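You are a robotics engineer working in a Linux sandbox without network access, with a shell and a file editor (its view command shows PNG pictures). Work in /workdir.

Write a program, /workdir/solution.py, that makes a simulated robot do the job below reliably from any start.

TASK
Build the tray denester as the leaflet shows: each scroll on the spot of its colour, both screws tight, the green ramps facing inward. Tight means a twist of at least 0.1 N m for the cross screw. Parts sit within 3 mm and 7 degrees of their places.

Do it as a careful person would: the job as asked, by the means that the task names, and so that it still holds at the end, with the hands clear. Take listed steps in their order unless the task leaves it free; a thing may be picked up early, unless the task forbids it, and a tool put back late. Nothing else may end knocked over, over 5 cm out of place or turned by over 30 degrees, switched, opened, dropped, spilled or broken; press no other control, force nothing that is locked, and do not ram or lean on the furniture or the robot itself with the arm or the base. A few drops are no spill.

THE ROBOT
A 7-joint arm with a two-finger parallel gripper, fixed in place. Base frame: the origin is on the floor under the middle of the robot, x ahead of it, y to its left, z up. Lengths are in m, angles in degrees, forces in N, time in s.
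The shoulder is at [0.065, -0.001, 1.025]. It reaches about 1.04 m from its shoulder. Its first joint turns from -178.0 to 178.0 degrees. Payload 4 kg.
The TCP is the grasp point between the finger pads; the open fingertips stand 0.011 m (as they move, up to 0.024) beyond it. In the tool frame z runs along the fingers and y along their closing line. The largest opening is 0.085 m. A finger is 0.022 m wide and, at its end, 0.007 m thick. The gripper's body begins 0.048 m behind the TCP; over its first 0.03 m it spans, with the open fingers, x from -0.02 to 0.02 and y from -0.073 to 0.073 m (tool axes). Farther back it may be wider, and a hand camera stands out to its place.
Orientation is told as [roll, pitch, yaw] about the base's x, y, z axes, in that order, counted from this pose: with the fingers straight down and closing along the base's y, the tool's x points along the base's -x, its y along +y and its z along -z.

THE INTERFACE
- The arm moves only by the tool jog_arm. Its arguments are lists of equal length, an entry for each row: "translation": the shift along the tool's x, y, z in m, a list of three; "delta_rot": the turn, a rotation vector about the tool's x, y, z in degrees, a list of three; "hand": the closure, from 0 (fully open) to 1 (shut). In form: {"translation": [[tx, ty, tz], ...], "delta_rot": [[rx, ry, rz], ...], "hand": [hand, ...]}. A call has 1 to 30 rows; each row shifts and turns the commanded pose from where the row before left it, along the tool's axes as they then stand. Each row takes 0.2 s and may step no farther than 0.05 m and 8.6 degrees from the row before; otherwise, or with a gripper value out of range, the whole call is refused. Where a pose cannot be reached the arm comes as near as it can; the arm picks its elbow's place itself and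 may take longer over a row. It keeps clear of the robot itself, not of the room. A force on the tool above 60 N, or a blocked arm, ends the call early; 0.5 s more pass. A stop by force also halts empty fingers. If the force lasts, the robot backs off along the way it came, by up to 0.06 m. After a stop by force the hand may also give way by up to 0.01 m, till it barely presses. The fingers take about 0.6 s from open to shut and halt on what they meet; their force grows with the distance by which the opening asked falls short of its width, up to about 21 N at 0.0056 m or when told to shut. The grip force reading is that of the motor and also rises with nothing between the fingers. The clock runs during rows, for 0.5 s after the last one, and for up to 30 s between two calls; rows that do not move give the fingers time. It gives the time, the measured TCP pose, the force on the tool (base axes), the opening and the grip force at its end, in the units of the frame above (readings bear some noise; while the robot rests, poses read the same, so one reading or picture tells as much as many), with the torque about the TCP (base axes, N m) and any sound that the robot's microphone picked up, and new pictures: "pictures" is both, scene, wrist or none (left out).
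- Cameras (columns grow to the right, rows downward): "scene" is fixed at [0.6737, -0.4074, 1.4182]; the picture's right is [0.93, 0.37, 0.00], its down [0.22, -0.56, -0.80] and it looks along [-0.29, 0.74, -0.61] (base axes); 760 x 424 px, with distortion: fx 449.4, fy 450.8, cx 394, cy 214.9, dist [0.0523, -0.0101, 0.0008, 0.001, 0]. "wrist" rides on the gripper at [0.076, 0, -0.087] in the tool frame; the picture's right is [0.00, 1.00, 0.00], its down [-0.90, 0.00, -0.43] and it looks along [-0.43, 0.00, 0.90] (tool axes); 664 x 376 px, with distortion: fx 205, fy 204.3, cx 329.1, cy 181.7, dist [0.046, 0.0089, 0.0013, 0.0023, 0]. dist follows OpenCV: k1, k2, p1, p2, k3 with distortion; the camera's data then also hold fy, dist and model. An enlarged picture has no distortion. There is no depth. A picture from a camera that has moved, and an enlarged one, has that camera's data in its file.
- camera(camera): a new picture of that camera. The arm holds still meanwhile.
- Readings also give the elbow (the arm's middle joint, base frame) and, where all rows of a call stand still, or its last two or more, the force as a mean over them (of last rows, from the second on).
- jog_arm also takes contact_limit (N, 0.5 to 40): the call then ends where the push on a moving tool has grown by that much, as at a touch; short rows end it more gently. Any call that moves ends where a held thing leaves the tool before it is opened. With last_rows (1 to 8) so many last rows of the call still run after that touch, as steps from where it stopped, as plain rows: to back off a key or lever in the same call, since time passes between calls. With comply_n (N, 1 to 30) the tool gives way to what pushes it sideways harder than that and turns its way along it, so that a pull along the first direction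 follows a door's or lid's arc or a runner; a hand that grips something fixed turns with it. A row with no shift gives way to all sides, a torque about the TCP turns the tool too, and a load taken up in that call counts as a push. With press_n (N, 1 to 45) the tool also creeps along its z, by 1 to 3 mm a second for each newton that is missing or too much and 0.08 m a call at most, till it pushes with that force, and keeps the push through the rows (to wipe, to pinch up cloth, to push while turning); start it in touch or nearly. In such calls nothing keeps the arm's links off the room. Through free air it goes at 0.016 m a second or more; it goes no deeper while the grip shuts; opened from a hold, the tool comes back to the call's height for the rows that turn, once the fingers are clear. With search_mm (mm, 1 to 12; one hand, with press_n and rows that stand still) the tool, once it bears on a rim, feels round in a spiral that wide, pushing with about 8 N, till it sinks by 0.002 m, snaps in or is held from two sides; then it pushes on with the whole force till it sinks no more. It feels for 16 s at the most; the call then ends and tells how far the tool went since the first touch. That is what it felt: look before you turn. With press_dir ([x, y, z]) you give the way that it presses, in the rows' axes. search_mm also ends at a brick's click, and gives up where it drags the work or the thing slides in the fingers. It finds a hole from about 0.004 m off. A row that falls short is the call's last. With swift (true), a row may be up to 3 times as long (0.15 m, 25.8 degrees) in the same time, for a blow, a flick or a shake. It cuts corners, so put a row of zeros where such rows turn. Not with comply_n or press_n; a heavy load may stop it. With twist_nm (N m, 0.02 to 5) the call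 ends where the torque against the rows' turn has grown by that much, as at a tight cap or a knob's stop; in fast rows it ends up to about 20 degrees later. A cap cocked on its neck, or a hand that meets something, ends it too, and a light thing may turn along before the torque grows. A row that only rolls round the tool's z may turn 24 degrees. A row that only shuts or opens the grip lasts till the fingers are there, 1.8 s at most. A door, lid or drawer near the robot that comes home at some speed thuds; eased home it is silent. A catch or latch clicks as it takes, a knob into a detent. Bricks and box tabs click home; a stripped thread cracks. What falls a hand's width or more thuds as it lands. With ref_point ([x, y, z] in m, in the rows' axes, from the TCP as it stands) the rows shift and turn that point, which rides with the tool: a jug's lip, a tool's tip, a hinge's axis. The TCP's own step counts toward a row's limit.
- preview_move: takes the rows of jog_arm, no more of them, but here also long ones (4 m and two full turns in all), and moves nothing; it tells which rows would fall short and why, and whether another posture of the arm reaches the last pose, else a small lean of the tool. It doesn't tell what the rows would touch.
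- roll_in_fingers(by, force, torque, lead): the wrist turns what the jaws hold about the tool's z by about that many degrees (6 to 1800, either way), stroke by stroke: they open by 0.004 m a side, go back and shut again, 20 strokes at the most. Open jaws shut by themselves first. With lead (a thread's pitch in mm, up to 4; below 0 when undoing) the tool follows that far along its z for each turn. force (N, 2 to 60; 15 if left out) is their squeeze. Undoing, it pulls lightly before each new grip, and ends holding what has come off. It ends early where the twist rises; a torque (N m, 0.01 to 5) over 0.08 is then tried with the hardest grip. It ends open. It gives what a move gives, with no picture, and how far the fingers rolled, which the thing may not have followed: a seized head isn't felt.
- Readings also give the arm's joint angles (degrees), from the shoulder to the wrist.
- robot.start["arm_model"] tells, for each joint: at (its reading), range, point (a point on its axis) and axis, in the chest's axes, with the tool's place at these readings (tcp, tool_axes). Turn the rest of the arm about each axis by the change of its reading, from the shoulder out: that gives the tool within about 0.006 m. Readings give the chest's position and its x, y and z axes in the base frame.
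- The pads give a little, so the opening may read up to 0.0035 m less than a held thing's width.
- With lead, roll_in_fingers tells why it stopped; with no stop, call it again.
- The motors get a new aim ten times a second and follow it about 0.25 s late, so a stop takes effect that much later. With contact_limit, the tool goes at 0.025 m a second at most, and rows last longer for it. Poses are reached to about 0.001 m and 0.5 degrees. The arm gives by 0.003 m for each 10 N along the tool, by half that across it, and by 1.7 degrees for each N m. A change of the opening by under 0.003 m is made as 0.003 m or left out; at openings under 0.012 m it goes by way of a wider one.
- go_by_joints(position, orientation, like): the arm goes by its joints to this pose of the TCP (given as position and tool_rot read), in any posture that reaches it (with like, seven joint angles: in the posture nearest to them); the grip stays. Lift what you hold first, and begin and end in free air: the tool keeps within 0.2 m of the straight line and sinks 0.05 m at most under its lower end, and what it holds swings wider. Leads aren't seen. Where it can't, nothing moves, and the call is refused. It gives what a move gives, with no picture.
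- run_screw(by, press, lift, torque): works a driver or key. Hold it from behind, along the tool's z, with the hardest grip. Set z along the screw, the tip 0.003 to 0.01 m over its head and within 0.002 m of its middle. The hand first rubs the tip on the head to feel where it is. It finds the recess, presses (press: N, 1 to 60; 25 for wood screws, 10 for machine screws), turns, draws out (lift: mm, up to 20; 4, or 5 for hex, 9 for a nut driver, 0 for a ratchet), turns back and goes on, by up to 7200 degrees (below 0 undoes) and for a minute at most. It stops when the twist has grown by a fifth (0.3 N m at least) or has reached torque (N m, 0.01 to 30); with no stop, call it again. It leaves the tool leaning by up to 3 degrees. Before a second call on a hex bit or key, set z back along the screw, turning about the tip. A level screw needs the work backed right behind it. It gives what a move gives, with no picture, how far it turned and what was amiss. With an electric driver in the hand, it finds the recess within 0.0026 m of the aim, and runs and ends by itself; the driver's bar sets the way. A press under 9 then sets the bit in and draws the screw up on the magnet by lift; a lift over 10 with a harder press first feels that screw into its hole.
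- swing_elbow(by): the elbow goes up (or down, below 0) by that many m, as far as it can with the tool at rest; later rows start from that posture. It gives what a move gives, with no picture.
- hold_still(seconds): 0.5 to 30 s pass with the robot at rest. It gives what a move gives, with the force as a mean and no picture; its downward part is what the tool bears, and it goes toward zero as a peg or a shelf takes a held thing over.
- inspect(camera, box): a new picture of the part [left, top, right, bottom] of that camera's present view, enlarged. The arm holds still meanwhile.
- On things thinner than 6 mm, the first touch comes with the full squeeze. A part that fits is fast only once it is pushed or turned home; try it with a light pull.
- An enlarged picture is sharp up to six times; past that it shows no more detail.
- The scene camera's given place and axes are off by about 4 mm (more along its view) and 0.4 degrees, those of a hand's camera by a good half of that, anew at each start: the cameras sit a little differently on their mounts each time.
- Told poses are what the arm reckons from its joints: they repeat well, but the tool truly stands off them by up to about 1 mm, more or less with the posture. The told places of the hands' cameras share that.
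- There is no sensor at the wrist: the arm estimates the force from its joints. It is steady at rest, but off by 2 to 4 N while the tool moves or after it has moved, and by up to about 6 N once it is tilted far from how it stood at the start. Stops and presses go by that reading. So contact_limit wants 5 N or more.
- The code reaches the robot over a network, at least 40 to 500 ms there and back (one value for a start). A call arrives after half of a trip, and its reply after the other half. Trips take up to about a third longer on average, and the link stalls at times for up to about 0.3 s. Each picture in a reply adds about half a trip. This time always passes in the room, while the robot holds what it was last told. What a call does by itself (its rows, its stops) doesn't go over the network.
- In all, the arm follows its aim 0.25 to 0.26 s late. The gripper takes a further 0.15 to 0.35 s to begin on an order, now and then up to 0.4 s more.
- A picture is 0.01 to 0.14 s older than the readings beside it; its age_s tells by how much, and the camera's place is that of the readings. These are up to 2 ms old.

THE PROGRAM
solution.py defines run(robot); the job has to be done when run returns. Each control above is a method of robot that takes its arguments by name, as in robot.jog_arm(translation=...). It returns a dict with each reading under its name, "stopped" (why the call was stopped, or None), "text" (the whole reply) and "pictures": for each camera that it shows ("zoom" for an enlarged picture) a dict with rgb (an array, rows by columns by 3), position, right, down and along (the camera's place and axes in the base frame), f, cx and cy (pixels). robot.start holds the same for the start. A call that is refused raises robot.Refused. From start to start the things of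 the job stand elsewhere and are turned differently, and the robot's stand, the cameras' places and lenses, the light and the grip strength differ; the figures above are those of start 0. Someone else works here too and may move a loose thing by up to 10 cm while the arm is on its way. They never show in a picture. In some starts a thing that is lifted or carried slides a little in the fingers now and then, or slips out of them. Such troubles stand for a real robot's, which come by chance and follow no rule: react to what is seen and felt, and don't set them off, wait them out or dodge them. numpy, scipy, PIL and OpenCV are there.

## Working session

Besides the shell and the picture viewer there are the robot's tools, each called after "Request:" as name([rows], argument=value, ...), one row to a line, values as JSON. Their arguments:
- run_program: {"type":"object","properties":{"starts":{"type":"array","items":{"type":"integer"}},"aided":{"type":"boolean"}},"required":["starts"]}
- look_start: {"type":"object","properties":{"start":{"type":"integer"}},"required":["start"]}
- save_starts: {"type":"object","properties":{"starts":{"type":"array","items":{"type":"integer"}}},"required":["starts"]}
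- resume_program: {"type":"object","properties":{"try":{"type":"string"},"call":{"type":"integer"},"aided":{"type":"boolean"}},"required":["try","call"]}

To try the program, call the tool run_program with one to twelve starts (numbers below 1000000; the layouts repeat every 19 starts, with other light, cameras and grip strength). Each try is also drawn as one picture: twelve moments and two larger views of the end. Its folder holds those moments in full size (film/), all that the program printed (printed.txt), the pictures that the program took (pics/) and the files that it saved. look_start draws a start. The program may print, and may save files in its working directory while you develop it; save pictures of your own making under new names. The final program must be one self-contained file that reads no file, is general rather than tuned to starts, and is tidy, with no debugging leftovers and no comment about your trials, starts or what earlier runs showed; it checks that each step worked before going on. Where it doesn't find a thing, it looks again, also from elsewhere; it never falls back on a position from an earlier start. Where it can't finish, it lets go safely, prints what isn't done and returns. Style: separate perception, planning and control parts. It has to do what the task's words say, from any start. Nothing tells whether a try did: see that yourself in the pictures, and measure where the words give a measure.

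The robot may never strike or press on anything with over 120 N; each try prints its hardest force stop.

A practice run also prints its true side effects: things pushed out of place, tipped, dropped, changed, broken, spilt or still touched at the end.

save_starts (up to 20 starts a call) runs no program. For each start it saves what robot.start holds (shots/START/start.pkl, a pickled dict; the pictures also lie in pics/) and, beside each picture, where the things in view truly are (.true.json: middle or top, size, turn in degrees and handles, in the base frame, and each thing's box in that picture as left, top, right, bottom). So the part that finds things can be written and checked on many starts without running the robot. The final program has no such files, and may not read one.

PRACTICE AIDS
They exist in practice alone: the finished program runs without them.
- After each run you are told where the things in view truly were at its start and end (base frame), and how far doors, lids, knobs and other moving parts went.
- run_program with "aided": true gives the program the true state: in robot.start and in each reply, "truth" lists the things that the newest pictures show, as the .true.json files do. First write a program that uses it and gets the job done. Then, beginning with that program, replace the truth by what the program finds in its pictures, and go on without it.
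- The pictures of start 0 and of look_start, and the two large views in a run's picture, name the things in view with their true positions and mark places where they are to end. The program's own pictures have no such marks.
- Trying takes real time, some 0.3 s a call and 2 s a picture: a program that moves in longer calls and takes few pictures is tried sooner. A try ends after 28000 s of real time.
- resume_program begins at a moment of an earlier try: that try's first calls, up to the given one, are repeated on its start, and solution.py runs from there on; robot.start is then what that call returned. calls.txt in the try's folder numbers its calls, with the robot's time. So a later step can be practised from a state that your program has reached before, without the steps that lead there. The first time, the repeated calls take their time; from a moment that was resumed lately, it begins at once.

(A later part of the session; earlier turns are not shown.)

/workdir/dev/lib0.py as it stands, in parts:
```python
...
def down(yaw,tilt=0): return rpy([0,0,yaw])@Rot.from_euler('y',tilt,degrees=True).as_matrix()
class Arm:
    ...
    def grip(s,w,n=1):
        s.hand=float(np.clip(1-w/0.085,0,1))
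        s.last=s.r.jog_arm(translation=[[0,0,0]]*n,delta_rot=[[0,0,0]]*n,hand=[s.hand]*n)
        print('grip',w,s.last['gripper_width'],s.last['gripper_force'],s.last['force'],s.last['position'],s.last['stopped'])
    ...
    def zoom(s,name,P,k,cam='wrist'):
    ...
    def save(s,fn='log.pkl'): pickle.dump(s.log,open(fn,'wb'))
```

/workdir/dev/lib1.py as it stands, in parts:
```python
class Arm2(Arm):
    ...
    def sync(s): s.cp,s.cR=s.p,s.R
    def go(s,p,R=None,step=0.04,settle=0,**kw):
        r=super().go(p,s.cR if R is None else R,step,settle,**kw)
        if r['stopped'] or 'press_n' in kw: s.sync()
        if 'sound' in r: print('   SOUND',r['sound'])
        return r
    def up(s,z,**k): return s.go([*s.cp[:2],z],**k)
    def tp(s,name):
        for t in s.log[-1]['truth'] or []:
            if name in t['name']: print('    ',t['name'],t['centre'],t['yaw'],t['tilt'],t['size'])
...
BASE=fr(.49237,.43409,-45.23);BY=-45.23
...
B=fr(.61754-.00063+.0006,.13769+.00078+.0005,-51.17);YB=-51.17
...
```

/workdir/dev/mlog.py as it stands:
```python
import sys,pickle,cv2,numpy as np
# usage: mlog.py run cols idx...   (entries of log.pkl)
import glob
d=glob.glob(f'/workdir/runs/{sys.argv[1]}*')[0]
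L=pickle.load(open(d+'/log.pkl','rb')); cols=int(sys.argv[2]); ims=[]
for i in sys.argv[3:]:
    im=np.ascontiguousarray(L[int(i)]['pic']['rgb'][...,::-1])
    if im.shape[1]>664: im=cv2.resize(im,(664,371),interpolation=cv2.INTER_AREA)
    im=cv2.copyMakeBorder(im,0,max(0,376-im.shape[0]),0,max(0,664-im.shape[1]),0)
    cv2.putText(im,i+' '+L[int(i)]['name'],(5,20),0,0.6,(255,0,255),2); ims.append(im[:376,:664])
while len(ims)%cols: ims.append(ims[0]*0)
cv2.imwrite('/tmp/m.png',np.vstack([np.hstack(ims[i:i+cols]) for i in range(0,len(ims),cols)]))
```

View /tmp/m.png

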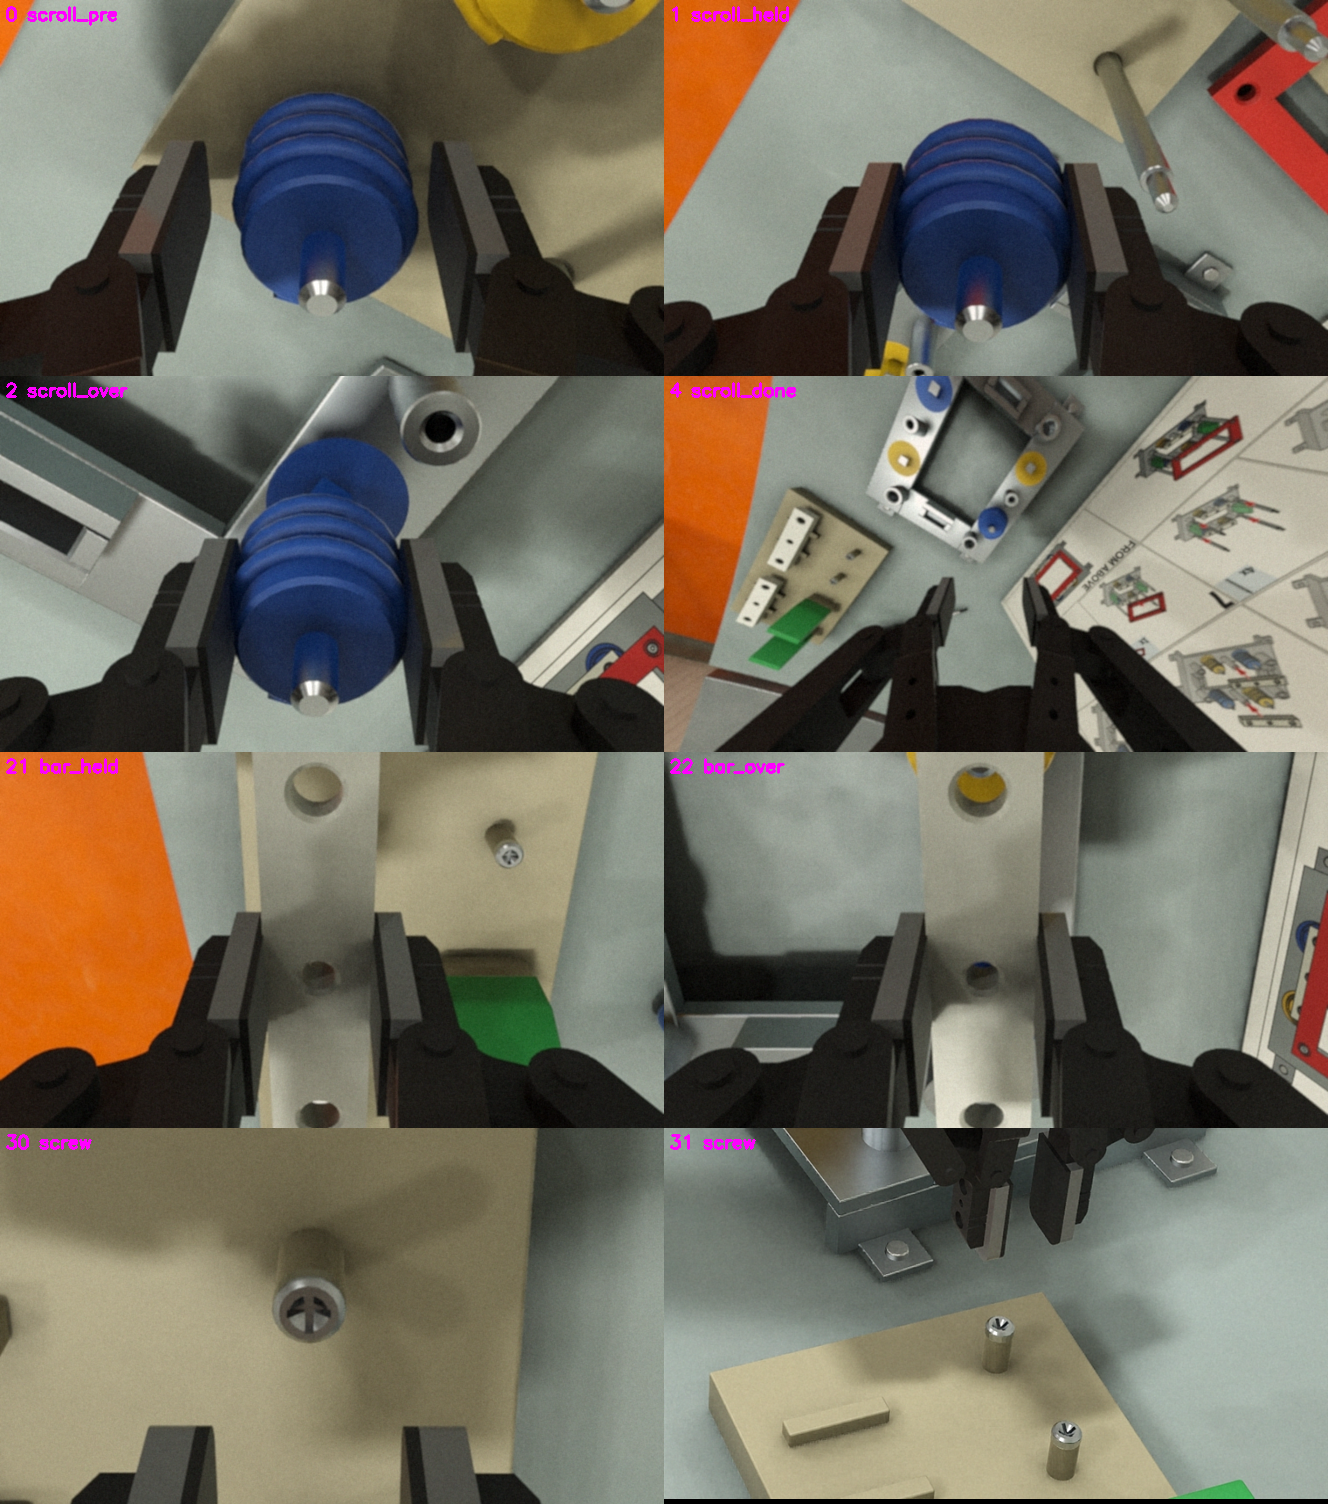

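```bash
cd /workdir; tail -4 runs/005_start0/calls.txt | cut -c1-200; cat dev/lib0.py dev/lib1.py > solution.py; cat >> solution.py <<'EOF'
def show(a,r):
    a.last=r; a.sync(); print(r['text'].replace('\n',' | '))
def run(robot):
    a=Arm2(robot); a.hand=1-.02/.085
    a.go(B(-70,0,.83),down(YB)); a.grip(.012)
    a.up(.792); a.go(B(-70,0,.775),step=.002,contact_limit=6); show(a,robot.hold_still(seconds=0.5))
    a.up(.83)
    a.grip(.02)
    P=B(-99,34.6,.7775+.024)
    a.go(P+[0,0,.02]); a.go(P,step=.005); a.zoom('pre',a.p+[0,0,-.025],6)
    a.grip(0); a.zoom('grip',a.p+[0,0,-.025],6); a.tp('screw'); a.up(.83,step=.005); a.zoom('held',a.p+[0,0,-.025],6); a.tp('screw')
    a.up(.9); P=BASE(0,-64,.815+.0005+.024)
    a.go([*P[:2],.9],down(BY)); a.go(P+[0,0,.021]); a.zoom('over',a.p+[0,0,-.025],6); a.tp('screw')
    a.go(P,step=.002,contact_limit=6); a.zoom('in',a.p+[0,0,-.025],6); a.tp('screw')
    show(a,robot.roll_in_fingers(by=720,force=15,torque=0.15,lead=1.0)); a.zoom('rolled',a.p+[0,0,-.025],6); a.tp('screw')
    show(a,robot.roll_in_fingers(by=1800,force=15,torque=0.15,lead=1.0)); a.zoom('rolled',a.p+[0,0,-.025],6); a.tp('screw')
    a.save()
EOF
```

```text
114 180.1 s jog_arm
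115 181.6 s jog_arm
116 181.9 s inspect
117 182.5 s inspect
```

Request:
resume_program(try="005_start0", call=117, aided=true)

```text
start 0: the program ran to its end; ended at 319 s after 24 calls; force stops 0; side effects: none; picture: runs/006_start0/film.png
truly, at the start (base frame, m): blue scroll middle [0.107, 0.606, 0.784], turned -45.0 degrees; blue scroll middle [0.248, 0.467, 0.784], turned -45.0 degrees; yellow scroll middle [0.154, 0.56, 0.784], turned -45.0 degrees; yellow scroll middle [0.201, 0.513, 0.784], turned -45.0 degrees; guide rod middle [0.156, 0.656, 0.813], turned -45.0 degrees; guide rod middle [0.203, 0.61, 0.813], turned -45.0 degrees; guide rod middle [0.25, 0.563, 0.813], turned -45.0 degrees; guide rod middle [0.297, 0.517, 0.813], turned -45.0 degrees; bearing bar middle [0.547, 0.17, 0.772], turned -51.0 degrees; end guide middle [0.66, 0.141, 0.795], turned -51.0 degrees; bearing bar middle [0.634, 0.063, 0.772], turned -51.0 degrees; end guide middle [0.704, 0.087, 0.795], turned -51.0 degrees; top frame middle [0.32, 0.682, 0.757], turned -53.0 degrees; cross screw middle [0.581, 0.238, 0.771], turned -51.0 degrees; cross screw middle [0.616, 0.196, 0.771], turned -51.0 degrees; parts board middle [0.202, 0.561, 0.75], turned -45.0 degrees
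truly, at the end (base frame, m): blue scroll middle [0.418, 0.417, 0.794], turned -44.0 degrees; blue scroll middle [0.565, 0.451, 0.794], turned -45.0 degrees; yellow scroll middle [0.474, 0.361, 0.794], turned -45.0 degrees; yellow scroll middle [0.509, 0.508, 0.794], turned -45.0 degrees; guide rod middle [0.156, 0.656, 0.813], turned -45.0 degrees; guide rod middle [0.203, 0.61, 0.813], turned -45.0 degrees; guide rod middle [0.25, 0.563, 0.813], turned -45.0 degrees; guide rod middle [0.297, 0.517, 0.813], turned -45.0 degrees; bearing bar middle [0.538, 0.48, 0.81], turned -45.0 degrees; end guide middle [0.66, 0.141, 0.795], turned -51.0 degrees; bearing bar middle [0.447, 0.39, 0.81], turned -45.0 degrees; end guide middle [0.704, 0.087, 0.795], turned -51.0 degrees; top frame middle [0.32, 0.682, 0.757], turned -53.0 degrees; cross screw middle [0.446, 0.39, 0.81], turned -144.0 degrees; cross screw middle [0.616, 0.196, 0.771], turned -51.0 degrees; parts board middle [0.202, 0.561, 0.75], turned -45.0 degrees
F [0.2, 1.5, 0.1] T [-0.24, -0.12, -0.28] None [28.9, 47.5, 8.5, 75.5, -7.5, 57.6, 109.8] t 200.8
     cross screw [0.582, 0.239, 0.799] -51.0 0 [0.011, 0.011, 0.02]
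     cross screw [0.616, 0.196, 0.771] -51.0 0 [0.011, 0.011, 0.02]
go [0.5824 0.2378 0.9   ] err [-0.3 -0.1 -0.3] rot [0. 0. 0.] F [0.4, 0.9, 0.3] T [-0.18, -0.05, -0.07] None [28.6, 42.7, 8.2, 70.8, -6.1, 66.9, 108.7] t 202.5
go [0.4469 0.389  0.9   ] err [ 0.8 -0.1 -0.5] rot [-0.28 -0.14 -0.07] F [1.6, 0.3, 0.7] T [0.03, 0.06, -0.08] None [48.7, 39.5, 6.5, 77.1, -4.3, 63.7, 92.8] t 204.6
go [0.4469 0.389  0.8605] err [-0.3 -0.  -1.4] rot [-0.21 -0.07 -0.07] F [1.1, 0.3, -0.3] T [-0.19, 0.03, 0.06] None [49.2, 42.2, 7.3, 80.1, -5.6, 58.1, 93.8] t 205.8
     cross screw [0.446, 0.39, 0.829] -45.0 0 [0.011, 0.011, 0.02]
     cross screw [0.616, 0.196, 0.771] -51.0 0 [0.011, 0.011, 0.02]
go [0.4469 0.389  0.8395] err [ 0.3 -0.3  5.8] rot [-0.21 -0.07 -0.07] F [1.0, 1.3, 2.5] T [-0.19, 0.17, 0.0] stopped in row 9: the force on the tool changed by as much as was asked; the commanded pose now lies on the row's line, as far along as the tool got [49.0, 43.3, 6.9, 81.0, -5.5, 56.2, 93.8] t 209.1
     cross screw [0.446, 0.39, 0.814] -45.0 0 [0.011, 0.011, 0.02]
     cross screw [0.616, 0.196, 0.771] -51.0 0 [0.011, 0.011, 0.02]
time: 257.9 | position: [0.4463, 0.3888, 0.8432] | tool_rot: [-0.1, -0.3, 134.5] | force: [1.1, 1.7, -0.3] | mean force: [1.26, 1.73, -0.07] | wrist_torque: [-0.22, 0.13, 0.03] | gripper_width: 0.018 | gripper_force: 0.0 | joint angles: [58.0, 44.5, 23.3, 81.9, -19.5, 57.5, -75.7] | elbow: [0.2217, 0.2479, 1.3231] | chest position: [-0.0001, -0.0001, 1.0248] | chest axes: [[1.0, 0.0, 0.0], [0.0, 1.0, 0.0], [0.0, 0.0, 1.0]] | fingers rolled: 720.0 | strokes: 5
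     cross screw [0.446, 0.39, 0.812] -46.0 0 [0.011, 0.011, 0.02]
     cross screw [0.616, 0.196, 0.771] -51.0 0 [0.011, 0.011, 0.02]
time: 318.8 | position: [0.4459, 0.3896, 0.8411] | tool_rot: [0.1, -0.3, 34.3] | force: [-0.1, 1.5, 1.5] | mean force: [-0.23, 1.4, 1.4] | wrist_torque: [-0.39, -0.09, -0.09] | gripper_width: 0.018 | gripper_force: 0.1 | joint angles: [66.6, 47.7, 39.3, 82.6, -32.4, 61.0, -166.5] | elbow: [0.191, 0.285, 1.305] | chest position: [-0.0001, -0.0001, 1.0248] | chest axes: [[1.0, 0.0, 0.0], [0.0, 1.0, 0.0], [0.0, 0.0, 1.0]] | fingers rolled: 820.0 | strokes: 6
     cross screw [0.446, 0.39, 0.81] -144.0 0 [0.011, 0.011, 0.02]
     cross screw [0.616, 0.196, 0.771] -51.0 0 [0.011, 0.011, 0.02]
```

```bash
cd /workdir; head -16 runs/006_start0/printed.txt | cut -c1-260; python3 dev/mlog.py 006 2 0 1 2 3 4 6
```

```text
go [0.5736 0.1935 0.83  ] err [-0.6 -0.1  0.6] rot [0.08 0.06 0.07] F [2.7, 0.4, 1.2] T [-0.12, 0.27, -0.05] None [25.7, 44.4, 9.2, 82.0, -8.0, 54.2, 114.5] t 183.9
grip 0.012 0.0115 0.1 [2.6, 0.5, 0.3] [0.5732, 0.1933, 0.8307] None
go [0.5736 0.1935 0.792 ] err [ 0.2 -0.4  0.2] rot [-0.06  0.08  0.07] F [0.2, 0.9, 0.4] T [-0.2, -0.02, 0.01] None [25.2, 47.8, 8.3, 83.3, -8.1, 49.6, 114.6] t 186.6
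go [0.5736 0.1935 0.775 ] err [-0.5 -0.6  9.1] rot [-0.06  0.08  0.07] F [-0.1, 1.3, 2.3] T [-0.27, -0.1, -0.05] stopped in row 7: the force on the tool changed by as much as was asked; the commanded pose now lies on the row's line, as far along as the tool go
time: 190.3 | position: [0.5732, 0.193, 0.7841] | tool_rot: [-0.1, 0.0, -51.1] | force: [0.2, 1.4, 1.7] | mean force: [0.19, 1.41, 1.77] | wrist_torque: [-0.26, -0.11, -0.05] | gripper_width: 0.0115 | gripper_force: 0.1 | joint angles: [25.0, 48.5, 8.0, 83.7, 
go [0.5732 0.193  0.83  ] err [-0.6  0.1  0.4] rot [ 0.06 -0.08  0.  ] F [0.9, 1.9, 0.5] T [-0.46, -0.09, -0.17] None [25.0, 44.4, 8.0, 82.0, -6.9, 54.1, 113.6] t 191.6
grip 0.02 0.0194 0.1 [0.9, 2.0, 0.5] [0.5728, 0.1932, 0.8303] None
go [0.5824 0.2378 0.8215] err [ 0.2  0.  -0.4] rot [-0.06  0.08 -0.1 ] F [2.7, -0.4, 2.1] T [0.06, 0.16, -0.23] None [28.5, 48.2, 7.6, 75.8, -6.7, 56.7, 109.2] t 194.3
go [0.5824 0.2378 0.8015] err [0.3 0.1 0. ] rot [0. 0. 0.] F [1.1, 0.2, 1.2] T [-0.14, -0.01, -0.01] None [28.1, 49.7, 7.2, 76.7, -6.8, 54.1, 109.4] t 196.2
grip 0 0.0104 21.1 [1.1, 0.2, 1.2] [0.5827, 0.2379, 0.8015] None
     cross screw [0.582, 0.239, 0.771] -51.0 0 [0.011, 0.011, 0.02]
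     cross screw [0.616, 0.196, 0.771] -51.0 0 [0.011, 0.011, 0.02]
go [0.5824 0.2378 0.83  ] err [ 0.4  0.3 -0.2] rot [ 0.06 -0.08  0.  ] F [0.2, 1.5, 0.1] T [-0.24, -0.12, -0.28] None [28.9, 47.5, 8.5, 75.5, -7.5, 57.6, 109.8] t 200.8
     cross screw [0.582, 0.239, 0.799] -51.0 0 [0.011, 0.011, 0.02]
     cross screw [0.616, 0.196, 0.771] -51.0 0 [0.011, 0.011, 0.02]
go [0.5824 0.2378 0.9   ] err [-0.3 -0.1 -0.3] rot [0. 0. 0.] F [0.4, 0.9, 0.3] T [-0.18, -0.05, -0.07] None [28.6, 42.7, 8.2, 70.8, -6.1, 66.9, 108.7] t 202.5
```

View /tmp/m.png

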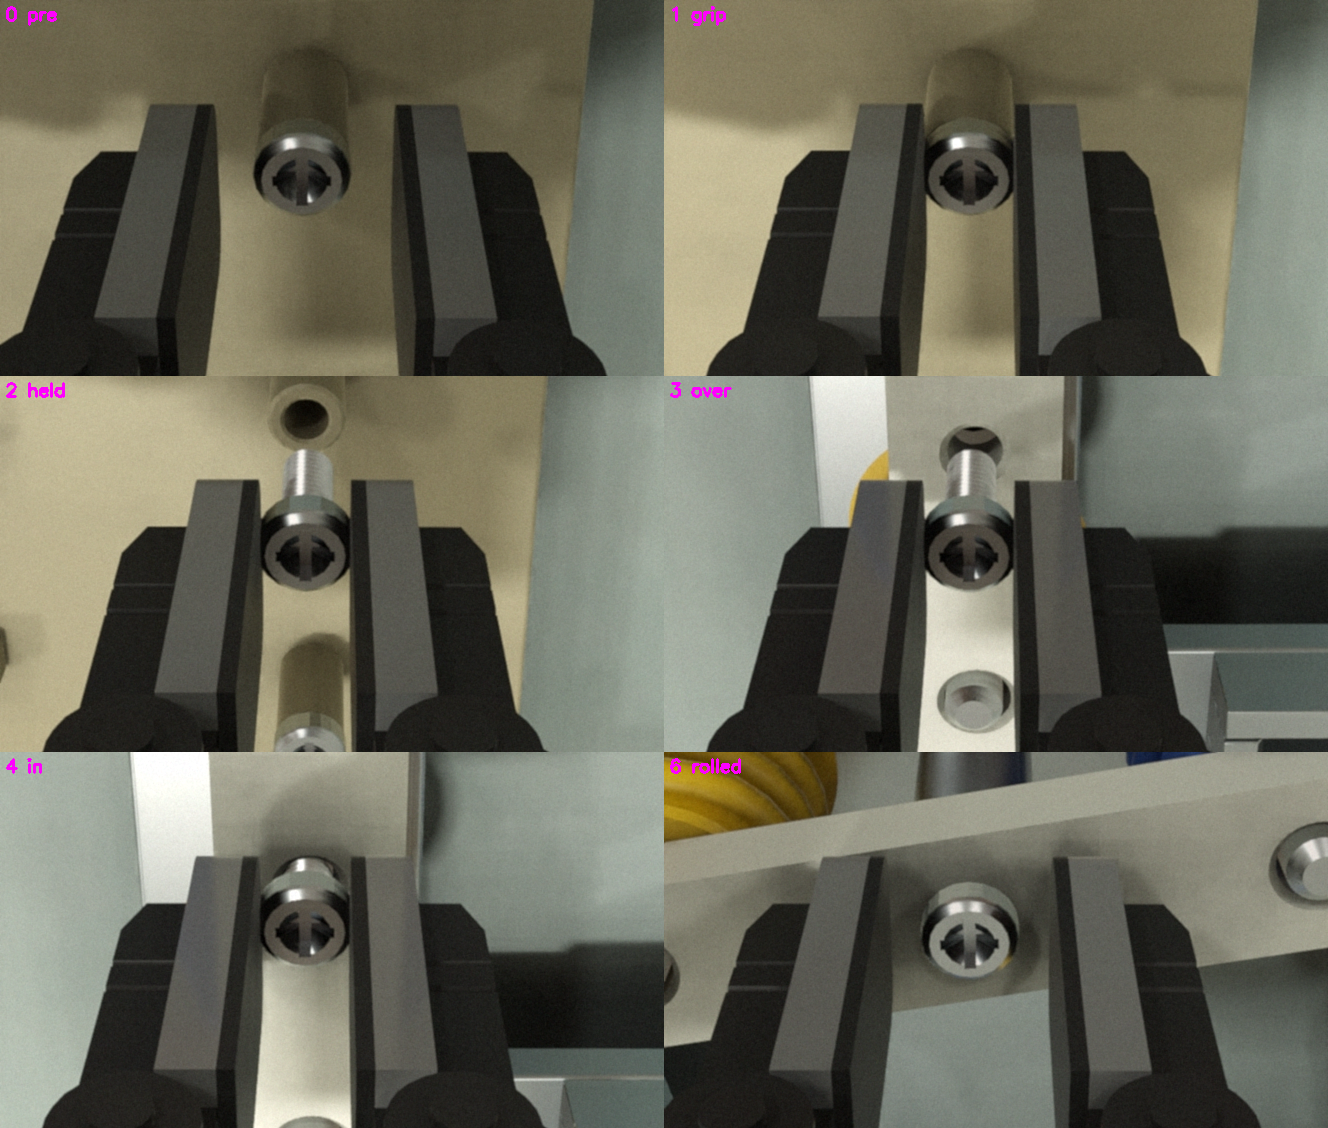

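```bash
cd /workdir; tail -6 runs/006_start0/calls.txt | cut -c1-200; cat dev/lib0.py dev/lib1.py > solution.py; cat >> solution.py <<'EOF'
def show(a,r):
    a.last=r; a.sync(); print({k:v for k,v in r.items() if k not in('text','truth','pictures','elbow','chest position','chest axes','arm_model')})
def run(robot):
    a=Arm2(robot); a.hand=1-.018/.085
    show(a,robot.start)
    P=a.p
    a.go(P,down(-100))
    a.go(P,down(-45))
    a.go([P[0],P[1],.840])
    a.grip(0)
    for i in range(14):
        r=robot.jog_arm(translation=[[0,0,0]]*3,delta_rot=[[0,0,3],[0,0,0],[0,0,0]],hand=[1]*3,pictures='wrist' if i%3==1 else 'none')
        print(r['tool_rot'],r['wrist_torque'],r['force'],r['gripper_width'],r['gripper_force'],r.get('sound'),[(t['centre'],t['yaw']) for t in r.get('truth') or [] if t['name']=='cross screw'][:1])
    a.last=r;a.sync()
    a.grip(.018)
    show(a,robot.roll_in_fingers(by=90,force=30,torque=0.15,lead=1.0)); a.zoom('rolled',a.p+[0,0,-.025],6); a.tp('screw')
    a.save()
EOF
```

```text
136 209.1 s jog_arm
137 209.5 s inspect
138 257.9 s roll_in_fingers
139 258.3 s inspect
140 318.8 s roll_in_fingers
141 319.1 s inspect
```

Request:
resume_program(try="006_start0", call=140, aided=true)

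```text
start 0: the program ran to its end; ended at 371 s after 21 calls; force stops 0; side effects: none; picture: runs/007_start0/film.png
truly, at the start (base frame, m): blue scroll middle [0.107, 0.606, 0.784], turned -45.0 degrees; blue scroll middle [0.248, 0.467, 0.784], turned -45.0 degrees; yellow scroll middle [0.154, 0.56, 0.784], turned -45.0 degrees; yellow scroll middle [0.201, 0.513, 0.784], turned -45.0 degrees; guide rod middle [0.156, 0.656, 0.813], turned -45.0 degrees; guide rod middle [0.203, 0.61, 0.813], turned -45.0 degrees; guide rod middle [0.25, 0.563, 0.813], turned -45.0 degrees; guide rod middle [0.297, 0.517, 0.813], turned -45.0 degrees; bearing bar middle [0.547, 0.17, 0.772], turned -51.0 degrees; end guide middle [0.66, 0.141, 0.795], turned -51.0 degrees; bearing bar middle [0.634, 0.063, 0.772], turned -51.0 degrees; end guide middle [0.704, 0.087, 0.795], turned -51.0 degrees; top frame middle [0.32, 0.682, 0.757], turned -53.0 degrees; cross screw middle [0.581, 0.238, 0.771], turned -51.0 degrees; cross screw middle [0.616, 0.196, 0.771], turned -51.0 degrees; parts board middle [0.202, 0.561, 0.75], turned -45.0 degrees
truly, at the end (base frame, m): blue scroll middle [0.418, 0.417, 0.794], turned -44.0 degrees; blue scroll middle [0.565, 0.451, 0.794], turned -45.0 degrees; yellow scroll middle [0.475, 0.362, 0.794], turned -45.0 degrees; yellow scroll middle [0.509, 0.508, 0.794], turned -45.0 degrees; guide rod middle [0.156, 0.656, 0.813], turned -45.0 degrees; guide rod middle [0.203, 0.61, 0.813], turned -45.0 degrees; guide rod middle [0.25, 0.563, 0.813], turned -45.0 degrees; guide rod middle [0.297, 0.517, 0.813], turned -45.0 degrees; bearing bar middle [0.538, 0.48, 0.81], turned -45.0 degrees; end guide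 middle [0.66, 0.141, 0.795], turned -51.0 degrees; bearing bar middle [0.446, 0.39, 0.81], turned -44.0 degrees; end guide middle [0.704, 0.087, 0.795], turned -51.0 degrees; top frame middle [0.32, 0.682, 0.757], turned -53.0 degrees; cross screw middle [0.446, 0.39, 0.81], turned 84.0 degrees; cross screw middle [0.616, 0.196, 0.771], turned -51.0 degrees; parts board middle [0.202, 0.561, 0.75], turned -45.0 degrees
e [81.3, 79.8, 100.7, 83.5, -81.2, 101.4, -174.9] t 321.0
go [0.4458 0.3899 0.8411] err [-0.3  0.5  0.5] rot [  0.14  -0.22 100.8 ] F [1.7, 1.4, -0.8] T [-0.31, 0.1, -0.14] None [81.5, 75.1, 93.9, 83.0, -75.9, 95.6, -121.5] t 323.3
go [0.4458 0.3899 0.84  ] err [ 0.  -0.3  0. ] rot [ 1.000e-02 -1.100e-01  1.007e+02] F [1.5, 1.3, -0.4] T [-0.14, 0.07, -0.06] None [81.5, 75.3, 93.9, 83.2, -75.9, 95.4, -121.6] t 324.4
grip 0 0.0104 21.2 [2.5, 0.6, -0.3] [0.446, 0.3895, 0.84] None
[-0.1, -0.2, 53.0] [-0.31, 0.2, -0.13] [2.4, 1.1, 0.0] 0.0104 20.3 None [([0.446, 0.39, 0.81], -147.0)]
[-0.1, -0.3, 49.8] [-0.28, 0.11, -0.11] [2.1, 0.4, 0.2] 0.0104 20.5 None [([0.446, 0.39, 0.81], -150.0)]
[-0.1, -0.4, 46.7] [-0.3, -0.01, -0.02] [1.4, 0.9, 0.6] 0.0104 20.9 None [([0.446, 0.39, 0.81], -153.0)]
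[-0.1, -0.4, 43.9] [-0.31, 0.1, -0.05] [0.4, 0.4, 0.5] 0.0104 20.6 None [([0.446, 0.39, 0.81], -156.0)]
[-0.1, -0.5, 40.8] [-0.08, -0.04, -0.04] [0.6, -0.3, 1.1] 0.0104 20.7 None [([0.446, 0.39, 0.81], -159.0)]
[0.0, -0.2, 38.1] [-0.26, -0.05, 0.04] [0.4, 1.0, 0.9] 0.0104 20.0 None [([0.446, 0.39, 0.81], -162.0)]
[0.0, -0.2, 35.0] [-0.37, 0.04, 0.02] [0.2, 1.8, 1.2] 0.0104 21.2 None [([0.446, 0.39, 0.81], -165.0)]
[0.0, -0.1, 31.8] [-0.33, -0.24, -0.06] [-0.4, 2.2, 0.4] 0.0104 20.9 None [([0.446, 0.39, 0.81], -168.0)]
[-0.1, -0.2, 28.9] [-0.42, -0.13, -0.11] [-0.7, 2.0, 0.6] 0.0104 20.8 None [([0.446, 0.39, 0.81], -171.0)]
[-0.1, -0.2, 25.7] [-0.37, -0.09, -0.01] [-0.3, 1.4, 0.5] 0.0104 21.2 None [([0.446, 0.39, 0.81], -174.0)]
[0.0, -0.2, 22.9] [-0.27, -0.16, -0.02] [-0.4, 1.9, 0.3] 0.0104 20.5 None [([0.446, 0.39, 0.81], -177.0)]
[0.0, -0.3, 19.8] [-0.14, -0.19, -0.03] [0.6, 1.5, 0.5] 0.0104 21.3 None [([0.446, 0.39, 0.81], 180.0)]
[0.0, -0.3, 17.0] [-0.2, 0.03, -0.07] [1.6, 1.0, 1.9] 0.0104 21.4 None [([0.446, 0.39, 0.81], 177.0)]
[0.0, -0.4, 13.8] [-0.15, 0.16, -0.11] [0.9, 0.7, 0.7] 0.0104 20.9 None [([0.446, 0.39, 0.81], 174.0)]
grip 0.018 0.0184 0.0 [1.2, 0.6, 0.6] [0.4453, 0.3895, 0.8398] None
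{'stopped': None, 'time': 370.5, 'position': [0.4459, 0.3895, 0.8399], 'tool_rot': [-0.2, -0.6, 43.4], 'force': [0.2, 1.5, 0.9], 'mean force': [0.21, 1.34, 0.78], 'wrist_torque': [-0.32, -0.12, -0.05], 'gripper_width': 0.0166, 'gripper_force': 0.2, 'joint angles': [80.8, 65.1, 78.7, 83.7, -64.0, 81.9, -137.9], 'fingers rolled': 90.0, 'strokes': 2}
     cross screw [0.446, 0.39, 0.81] 84.0 0 [0.011, 0.011, 0.02]
     cross screw [0.616, 0.196, 0.771] -51.0 0 [0.011, 0.011, 0.02]
```

```bash
cd /workdir; tail -2 runs/007_start0/calls.txt | cut -c1-200; cat dev/lib0.py dev/lib1.py > solution.py; cat >> solution.py <<'EOF'
def show(a,r):
    a.last=r; a.sync(); print({k:v for k,v in r.items() if k not in('text','truth','pictures','elbow','chest position','chest axes','arm_model')})
def run(robot):
    a=Arm2(robot); a.hand=1-.0166/.085
    for i in range(3):
        show(a,robot.roll_in_fingers(by=360,force=30,torque=0.15,lead=1.0)); print(a.last['text'][-200:]); a.zoom('rolled',a.p+[0,0,-.025],6); a.tp('screw')
        if a.last['stopped']: break
    a.go(a.p,down(a.last['tool_rot'][2]+50))
    a.grip(0)
    for i in range(10):
        r=robot.jog_arm(translation=[[0,0,0]]*3,delta_rot=[[0,0,3],[0,0,0],[0,0,0]],hand=[1]*3)
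        print(r['tool_rot'],r['wrist_torque'],r['force'],r['gripper_width'],r['gripper_force'],r.get('sound'),[(t['centre'],t['yaw']) for t in r.get('truth') or [] if t['name']=='cross screw'][:1])
    a.last=r;a.sync()
    a.grip(.018)
    a.save()
EOF
```

```text
160 370.5 s roll_in_fingers
161 370.9 s inspect
```

Request:
resume_program(try="007_start0", call=161, aided=true)

```text
start 0: the program ran to its end; ended at 499 s after 19 calls; force stops 0; side effects: none; picture: runs/008_start0/film.png
truly, at the start (base frame, m): blue scroll middle [0.107, 0.606, 0.784], turned -45.0 degrees; blue scroll middle [0.248, 0.467, 0.784], turned -45.0 degrees; yellow scroll middle [0.154, 0.56, 0.784], turned -45.0 degrees; yellow scroll middle [0.201, 0.513, 0.784], turned -45.0 degrees; guide rod middle [0.156, 0.656, 0.813], turned -45.0 degrees; guide rod middle [0.203, 0.61, 0.813], turned -45.0 degrees; guide rod middle [0.25, 0.563, 0.813], turned -45.0 degrees; guide rod middle [0.297, 0.517, 0.813], turned -45.0 degrees; bearing bar middle [0.547, 0.17, 0.772], turned -51.0 degrees; end guide middle [0.66, 0.141, 0.795], turned -51.0 degrees; bearing bar middle [0.634, 0.063, 0.772], turned -51.0 degrees; end guide middle [0.704, 0.087, 0.795], turned -51.0 degrees; top frame middle [0.32, 0.682, 0.757], turned -53.0 degrees; cross screw middle [0.581, 0.238, 0.771], turned -51.0 degrees; cross screw middle [0.616, 0.196, 0.771], turned -51.0 degrees; parts board middle [0.202, 0.561, 0.75], turned -45.0 degrees
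truly, at the end (base frame, m): blue scroll middle [0.418, 0.417, 0.794], turned -45.0 degrees; blue scroll middle [0.565, 0.451, 0.794], turned -45.0 degrees; yellow scroll middle [0.475, 0.361, 0.794], turned -45.0 degrees; yellow scroll middle [0.509, 0.508, 0.794], turned -45.0 degrees; guide rod middle [0.156, 0.656, 0.813], turned -45.0 degrees; guide rod middle [0.203, 0.61, 0.813], turned -45.0 degrees; guide rod middle [0.25, 0.563, 0.813], turned -45.0 degrees; guide rod middle [0.297, 0.517, 0.813], turned -45.0 degrees; bearing bar middle [0.538, 0.48, 0.81], turned -45.0 degrees; end guide middle [0.66, 0.141, 0.795], turned -51.0 degrees; bearing bar middle [0.447, 0.389, 0.81], turned -43.0 degrees; end guide middle [0.704, 0.087, 0.795], turned -51.0 degrees; top frame middle [0.32, 0.682, 0.757], turned -53.0 degrees; cross screw middle [0.446, 0.39, 0.809], turned 138.0 degrees; cross screw middle [0.616, 0.196, 0.771], turned -51.0 degrees; parts board middle [0.202, 0.561, 0.75], turned -45.0 degrees
: 0.0169, 'gripper_force': 0.1, 'joint angles': [67.0, 47.5, 38.9, 83.2, -31.7, 59.7, -158.3], 'fingers rolled': 360.0, 'strokes': 3}
9, 83.2, -31.7, 59.7, -158.3]
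elbow: [0.1889, 0.285, 1.3059]
chest position: [-0.0001, -0.0001, 1.0248]
chest axes: [[1.0, 0.0, 0.0], [0.0, 1.0, 0.0], [0.0, 0.0, 1.0]]
fingers rolled: 360.0
strokes: 3
     cross screw [0.446, 0.39, 0.809] 137.0 0 [0.011, 0.011, 0.02]
     cross screw [0.616, 0.196, 0.771] -51.0 0 [0.011, 0.011, 0.02]
{'stopped': None, 'time': 478.0, 'position': [0.4457, 0.3901, 0.8394], 'tool_rot': [-0.7, -0.7, 43.0], 'force': [1.2, 0.6, 0.4], 'mean force': [1.29, 0.42, 0.82], 'wrist_torque': [-0.15, 0.02, 0.04], 'gripper_width': 0.018, 'gripper_force': 0.0, 'joint angles': [66.5, 47.3, 38.0, 83.1, -31.0, 59.5, -159.0], 'fingers rolled': 360.0, 'strokes': 3}
.0, 83.1, -31.0, 59.5, -159.0]
elbow: [0.19, 0.2841, 1.3069]
chest position: [-0.0001, -0.0001, 1.0248]
chest axes: [[1.0, 0.0, 0.0], [0.0, 1.0, 0.0], [0.0, 0.0, 1.0]]
fingers rolled: 360.0
strokes: 3
     cross screw [0.446, 0.39, 0.809] 138.0 0 [0.011, 0.011, 0.02]
     cross screw [0.616, 0.196, 0.771] -51.0 0 [0.011, 0.011, 0.02]
go [0.4457 0.3901 0.8394] err [ 0.4 -0.4  0.2] rot [0.19 0.21 0.3 ] F [2.0, 0.8, 1.6] T [-0.22, 0.09, -0.19] None [58.8, 45.1, 24.8, 81.9, -21.0, 57.6, -115.9] t 480.9
grip 0 0.0108 20.5 [4.1, 1.7, 1.3] [0.4461, 0.3899, 0.8394] None
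[-0.1, -0.4, 90.2] [-0.39, -0.02, -0.11] [5.0, 1.9, 1.6] 0.0108 21.1 None [([0.446, 0.39, 0.809], 139.0)]
[0.1, -0.2, 87.0] [-0.41, -0.16, -0.17] [4.5, 2.9, 1.3] 0.0108 20.8 None [([0.446, 0.39, 0.809], 139.0)]
[0.2, -0.2, 84.1] [-0.27, 0.33, -0.16] [5.8, 3.1, 0.4] 0.0108 21.3 None [([0.446, 0.39, 0.809], 139.0)]
[0.3, -0.2, 80.9] [-0.15, 0.07, -0.11] [5.5, 1.6, 0.1] 0.0104 20.6 None [([0.446, 0.39, 0.809], 139.0)]
[0.1, -0.3, 78.3] [-0.15, 0.15, -0.02] [4.8, 2.3, 0.5] 0.0104 20.7 None [([0.446, 0.39, 0.809], 139.0)]
[0.1, -0.3, 75.1] [-0.46, -0.05, -0.03] [5.3, 2.8, -0.3] 0.0104 20.9 None [([0.446, 0.39, 0.809], 139.0)]
[0.1, -0.2, 72.1] [-0.43, 0.12, -0.03] [4.6, 1.7, 1.0] 0.0104 21.0 None [([0.446, 0.39, 0.809], 139.0)]
[0.1, 0.0, 69.0] [-0.29, 0.07, -0.07] [5.1, 1.5, -0.2] 0.0104 20.9 None [([0.446, 0.39, 0.809], 138.0)]
[0.2, 0.2, 66.0] [-0.35, -0.02, -0.11] [4.5, 2.1, 0.2] 0.0104 20.6 None [([0.446, 0.39, 0.809], 138.0)]
[-0.1, 0.0, 63.3] [-0.36, 0.06, -0.12] [5.3, 0.3, 0.2] 0.0104 20.6 None [([0.446, 0.39, 0.809], 138.0)]
grip 0.018 0.0184 0.0 [0.3, 1.6, 1.0] [0.4451, 0.3899, 0.8396] None
```

```bash
cd /workdir; tail -1 runs/008_start0/calls.txt | cut -c1-200; cat dev/lib0.py dev/lib1.py > solution.py; cat >> solution.py <<'EOF'
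def run(robot):
    a=Arm2(robot); a.hand=1-.018/.085
    P=a.p+[0.0008,0,0]
    def roll(d,n,h,**k):
        r=robot.jog_arm(translation=[[0,0,0]]*n,delta_rot=[[0,0,d]]*n,hand=[h]*n,**k); a.last=r; return r
    a.go(P); roll(-20,6,a.hand); a.sync()
    for closed in (0,1):
      for tw in (0.02,0.04,0.06,0.08,0.1,0.13,0.16):
        out=[]
        for rep in range(2):
            a.hand=1-.018/.085
            if closed: roll(0,1,1)
            y0=a.last['tool_rot'][2]
            r=roll(2,15,1 if closed else a.hand,twist_nm=tw)
            d=(y0-r['tool_rot'][2]+180)%360-180
            out.append((round(d,1),bool(r['stopped']),r['wrist_torque'][2]))
            if closed: roll(0,1,a.hand)
            roll(-d/2,2,a.hand)
        print(closed,tw,out,a.last['joint angles'],[(t['centre'],t['yaw']) for t in r.get('truth') or [] if t['name']=='cross screw'][:1])
EOF
```

```text
180 499.2 s jog_arm
```

Request:
resume_program(try="008_start0", call=180, aided=true)

```text
start 0: the program ran to its end; ended at 645 s after 86 calls; force stops 0; side effects: none; picture: runs/009_start0/film.png
truly, at the start (base frame, m): blue scroll middle [0.107, 0.606, 0.784], turned -45.0 degrees; blue scroll middle [0.248, 0.467, 0.784], turned -45.0 degrees; yellow scroll middle [0.154, 0.56, 0.784], turned -45.0 degrees; yellow scroll middle [0.201, 0.513, 0.784], turned -45.0 degrees; guide rod middle [0.156, 0.656, 0.813], turned -45.0 degrees; guide rod middle [0.203, 0.61, 0.813], turned -45.0 degrees; guide rod middle [0.25, 0.563, 0.813], turned -45.0 degrees; guide rod middle [0.297, 0.517, 0.813], turned -45.0 degrees; bearing bar middle [0.547, 0.17, 0.772], turned -51.0 degrees; end guide middle [0.66, 0.141, 0.795], turned -51.0 degrees; bearing bar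 middle [0.634, 0.063, 0.772], turned -51.0 degrees; end guide middle [0.704, 0.087, 0.795], turned -51.0 degrees; top frame middle [0.32, 0.682, 0.757], turned -53.0 degrees; cross screw middle [0.581, 0.238, 0.771], turned -51.0 degrees; cross screw middle [0.616, 0.196, 0.771], turned -51.0 degrees; parts board middle [0.202, 0.561, 0.75], turned -45.0 degrees
truly, at the end (base frame, m): blue scroll middle [0.418, 0.417, 0.794], turned -45.0 degrees; blue scroll middle [0.565, 0.451, 0.794], turned -45.0 degrees; yellow scroll middle [0.475, 0.361, 0.794], turned -45.0 degrees; yellow scroll middle [0.509, 0.508, 0.794], turned -45.0 degrees; guide rod middle [0.156, 0.656, 0.813], turned -45.0 degrees; guide rod middle [0.203, 0.61, 0.813], turned -45.0 degrees; guide rod middle [0.25, 0.563, 0.813], turned -45.0 degrees; guide rod middle [0.297, 0.517, 0.813], turned -45.0 degrees; bearing bar middle [0.538, 0.48, 0.81], turned -45.0 degrees; end guide middle [0.66, 0.141, 0.795], turned -51.0 degrees; bearing bar middle [0.446, 0.39, 0.81], turned -45.0 degrees; end guide middle [0.704, 0.087, 0.795], turned -51.0 degrees; top frame middle [0.32, 0.682, 0.757], turned -53.0 degrees; cross screw middle [0.446, 0.39, 0.809], turned 147.0 degrees; cross screw middle [0.616, 0.196, 0.771], turned -51.0 degrees; parts board middle [0.617, 0.139, 0.758], turned -51.0 degrees
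go [0.446  0.3899 0.8394] err [ 0.2  0.  -0.2] rot [0. 0. 0.] F [0.1, 1.4, 0.8] T [-0.37, -0.12, -0.08] None [62.8, 46.4, 32.3, 82.2, -27.3, 59.1, -141.3] t 500.2
0 0.02 [(0.9, True, -0.13), (2.6, True, -0.11)] [18.9, 55.3, -52.5, 79.8, 44.7, 66.6, -73.8] [([0.446, 0.39, 0.809], 141.0)]
0 0.04 [(3.8, True, -0.14), (30.0, False, -0.1)] [17.8, 56.8, -55.6, 79.7, 47.6, 68.2, -75.6] [([0.446, 0.39, 0.809], 145.0)]
0 0.06 [(0.9, True, -0.05), (24.9, True, -0.13)] [17.9, 56.5, -55.1, 79.8, 47.1, 68.0, -75.4] [([0.446, 0.39, 0.809], 149.0)]
0 0.08 [(8.6, True, -0.21), (29.2, True, 0.04)] [18.1, 56.6, -55.0, 79.4, 47.0, 68.4, -75.1] [([0.446, 0.39, 0.809], 150.0)]
0 0.1 [(2.4, True, -0.19), (1.6, True, -0.12)] [18.2, 56.4, -54.5, 79.4, 46.5, 68.1, -74.7] [([0.446, 0.39, 0.809], 150.0)]
0 0.13 [(2.0, True, -0.08), (4.8, True, -0.07)] [18.6, 56.0, -53.5, 79.3, 45.7, 67.7, -74.5] [([0.446, 0.39, 0.809], 150.0)]
0 0.16 [(30.1, False, 0.05), (5.0, True, -0.04)] [18.1, 56.6, -54.9, 79.3, 46.9, 68.4, -75.0] [([0.446, 0.39, 0.809], 151.0)]
1 0.02 [(19.2, True, -0.05), (4.6, True, -0.19)] [17.8, 56.5, -55.0, 79.6, 46.8, 67.6, -74.6] [([0.446, 0.39, 0.809], 148.0)]
1 0.04 [(6.4, True, -0.17), (0.9, True, 0.04)] [18.1, 56.0, -53.8, 79.6, 45.8, 67.1, -74.4] [([0.446, 0.39, 0.809], 153.0)]
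1 0.06 [(16.9, True, -0.29), (1.5, True, -0.21)] [18.4, 55.6, -53.0, 79.6, 45.1, 66.7, -73.4] [([0.446, 0.39, 0.809], 149.0)]
1 0.08 [(10.4, True, -0.23), (1.4, True, -0.14)] [18.8, 55.0, -51.8, 79.7, 43.9, 66.0, -72.8] [([0.446, 0.39, 0.809], 149.0)]
1 0.1 [(3.2, True, -0.04), (2.9, True, -0.02)] [19.0, 54.7, -51.0, 79.7, 43.1, 65.7, -72.3] [([0.446, 0.39, 0.809], 153.0)]
1 0.13 [(7.5, True, 0.04), (9.1, True, -0.08)] [19.3, 54.1, -49.7, 79.8, 41.8, 64.9, -71.6] [([0.446, 0.39, 0.809], 148.0)]
1 0.16 [(29.7, False, -0.13), (29.9, False, -0.07)] [16.5, 57.0, -57.1, 79.9, 48.3, 68.1, -75.9] [([0.446, 0.39, 0.809], 147.0)]
```

```bash
cd /workdir; cat dev/lib0.py dev/lib1.py > solution.py; cat >> solution.py <<'EOF'
def run(robot):
    a=Arm2(robot); a.hand=1-.018/.085
    a.up(.92)
    a.last=robot.go_by_joints(position=[.6,.25,.95],orientation=[0,0,-80],like=[25,40,0,60,0,80,75]); a.sync(); print(a.last['text'])
    a.grip(.085)
    C=np.array([.75,.273,.755]); d=np.array([np.cos(np.radians(100)),np.sin(np.radians(100)),0])
    for yaw in (-80,-170,-260):
        R=down(yaw); cam=C+[0,0,.2]+R[:,0]*.04
        a.go(cam-R@np.array([.076,0,-.087]),R,settle=1)
        a.zoom('drv',C,1.8); a.zoom('drv',C-d*.05,3.2); a.zoom('drv',C+d*.075,6)
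    a.tp('driver')
    a.save()
EOF
```

```text
(no output)
```

Request:
resume_program(try="008_start0", call=180, aided=true)

```text
start 0: the program ran to its end; ended at 529 s after 15 calls; force stops 0; side effects: none; picture: runs/010_start0/film.png
truly, at the start (base frame, m): blue scroll middle [0.107, 0.606, 0.784], turned -45.0 degrees; blue scroll middle [0.248, 0.467, 0.784], turned -45.0 degrees; yellow scroll middle [0.154, 0.56, 0.784], turned -45.0 degrees; yellow scroll middle [0.201, 0.513, 0.784], turned -45.0 degrees; guide rod middle [0.156, 0.656, 0.813], turned -45.0 degrees; guide rod middle [0.203, 0.61, 0.813], turned -45.0 degrees; guide rod middle [0.25, 0.563, 0.813], turned -45.0 degrees; guide rod middle [0.297, 0.517, 0.813], turned -45.0 degrees; bearing bar middle [0.547, 0.17, 0.772], turned -51.0 degrees; end guide middle [0.66, 0.141, 0.795], turned -51.0 degrees; bearing bar middle [0.634, 0.063, 0.772], turned -51.0 degrees; end guide middle [0.704, 0.087, 0.795], turned -51.0 degrees; top frame middle [0.32, 0.682, 0.757], turned -53.0 degrees; cross screw middle [0.581, 0.238, 0.771], turned -51.0 degrees; cross screw middle [0.616, 0.196, 0.771], turned -51.0 degrees; parts board middle [0.202, 0.561, 0.75], turned -45.0 degrees
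truly, at the end (base frame, m): blue scroll middle [0.418, 0.417, 0.794], turned -45.0 degrees; blue scroll middle [0.565, 0.451, 0.794], turned -45.0 degrees; yellow scroll middle [0.475, 0.361, 0.794], turned -45.0 degrees; yellow scroll middle [0.509, 0.508, 0.794], turned -45.0 degrees; guide rod middle [0.203, 0.61, 0.813], turned -45.0 degrees; guide rod middle [0.25, 0.563, 0.813], turned -45.0 degrees; guide rod middle [0.297, 0.517, 0.813], turned -45.0 degrees; bearing bar middle [0.538, 0.48, 0.81], turned -45.0 degrees; end guide middle [0.66, 0.141, 0.795], turned -51.0 degrees; bearing bar middle [0.447, 0.389, 0.81], turned -43.0 degrees; end guide middle [0.704, 0.087, 0.795], turned -51.0 degrees; top frame middle [0.32, 0.682, 0.757], turned -53.0 degrees; cross screw middle [0.446, 0.39, 0.809], turned 138.0 degrees; cross screw middle [0.616, 0.196, 0.771], turned -51.0 degrees; cross screwdriver middle [0.75, 0.273, 0.755], turned 100.0 degrees; parts board middle [0.617, 0.139, 0.758], turned -51.0 degrees
go [0.4452 0.3899 0.92  ] err [0.  0.2 0.1] rot [ 0.09 -0.05  0.1 ] F [0.3, 1.4, -0.3] T [-0.16, -0.07, -0.18] None [63.8, 40.7, 34.6, 76.7, -23.7, 69.5, -144.2] t 500.6
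time: 512.8
position: [0.6005, 0.2501, 0.9497]
tool_rot: [-0.1, -0.2, -80.2]
force: [-0.1, 1.1, 1.1]
wrist_torque: [-0.36, -0.09, -0.1]
gripper_width: 0.0184
gripper_force: 0.0
joint angles: [25.4, 43.5, 1.3, 59.5, -0.7, 77.2, 75.5]
elbow: [0.324, 0.1191, 1.3299]
chest position: [-0.0001, -0.0001, 1.0248]
chest axes: [[1.0, 0.0, 0.0], [0.0, 1.0, 0.0], [0.0, 0.0, 1.0]]
grip 0.085 0.0853 0.0 [-0.1, 1.1, 1.0] [0.6005, 0.2501, 0.9497] None
go [0.7563 0.2375 0.868 ] err [-18.7   1.9   9.4] rot [ 0.45 -0.22  0.4 ] F [1.0, 1.0, 1.3] T [-0.41, 0.11, -0.11] None [19.2, 76.7, 3.3, 1.1, -3.7, 101.8, 81.2] t 517.1
go [0.7145 0.2667 0.868 ] err [-18.1   2.2   8.7] rot [ 0.25 -0.26  0.2 ] F [1.4, 2.5, -0.2] T [-0.44, 0.0, 0.09] None [25.6, 63.2, 12.0, 32.2, -10.8, 84.9, -9.1] t 522.3
go [0.7437 0.3085 0.868 ] err [-27.6  -9.2   8.5] rot [ 0.07 -0.73 22.6 ] F [1.2, 0.0, 1.3] T [0.0, -0.09, -0.15] None [24.8, 76.1, 20.8, 2.1, -20.6, 101.2, -81.5] t 527.2
     cross screwdriver [0.75, 0.273, 0.755] 100.0 0 [0.204, 0.034, 0.031]
```

```bash
cd /workdir; python3 dev/mlog.py 010 2 3 4 5 1 7 8
```

```text
(no output)
```

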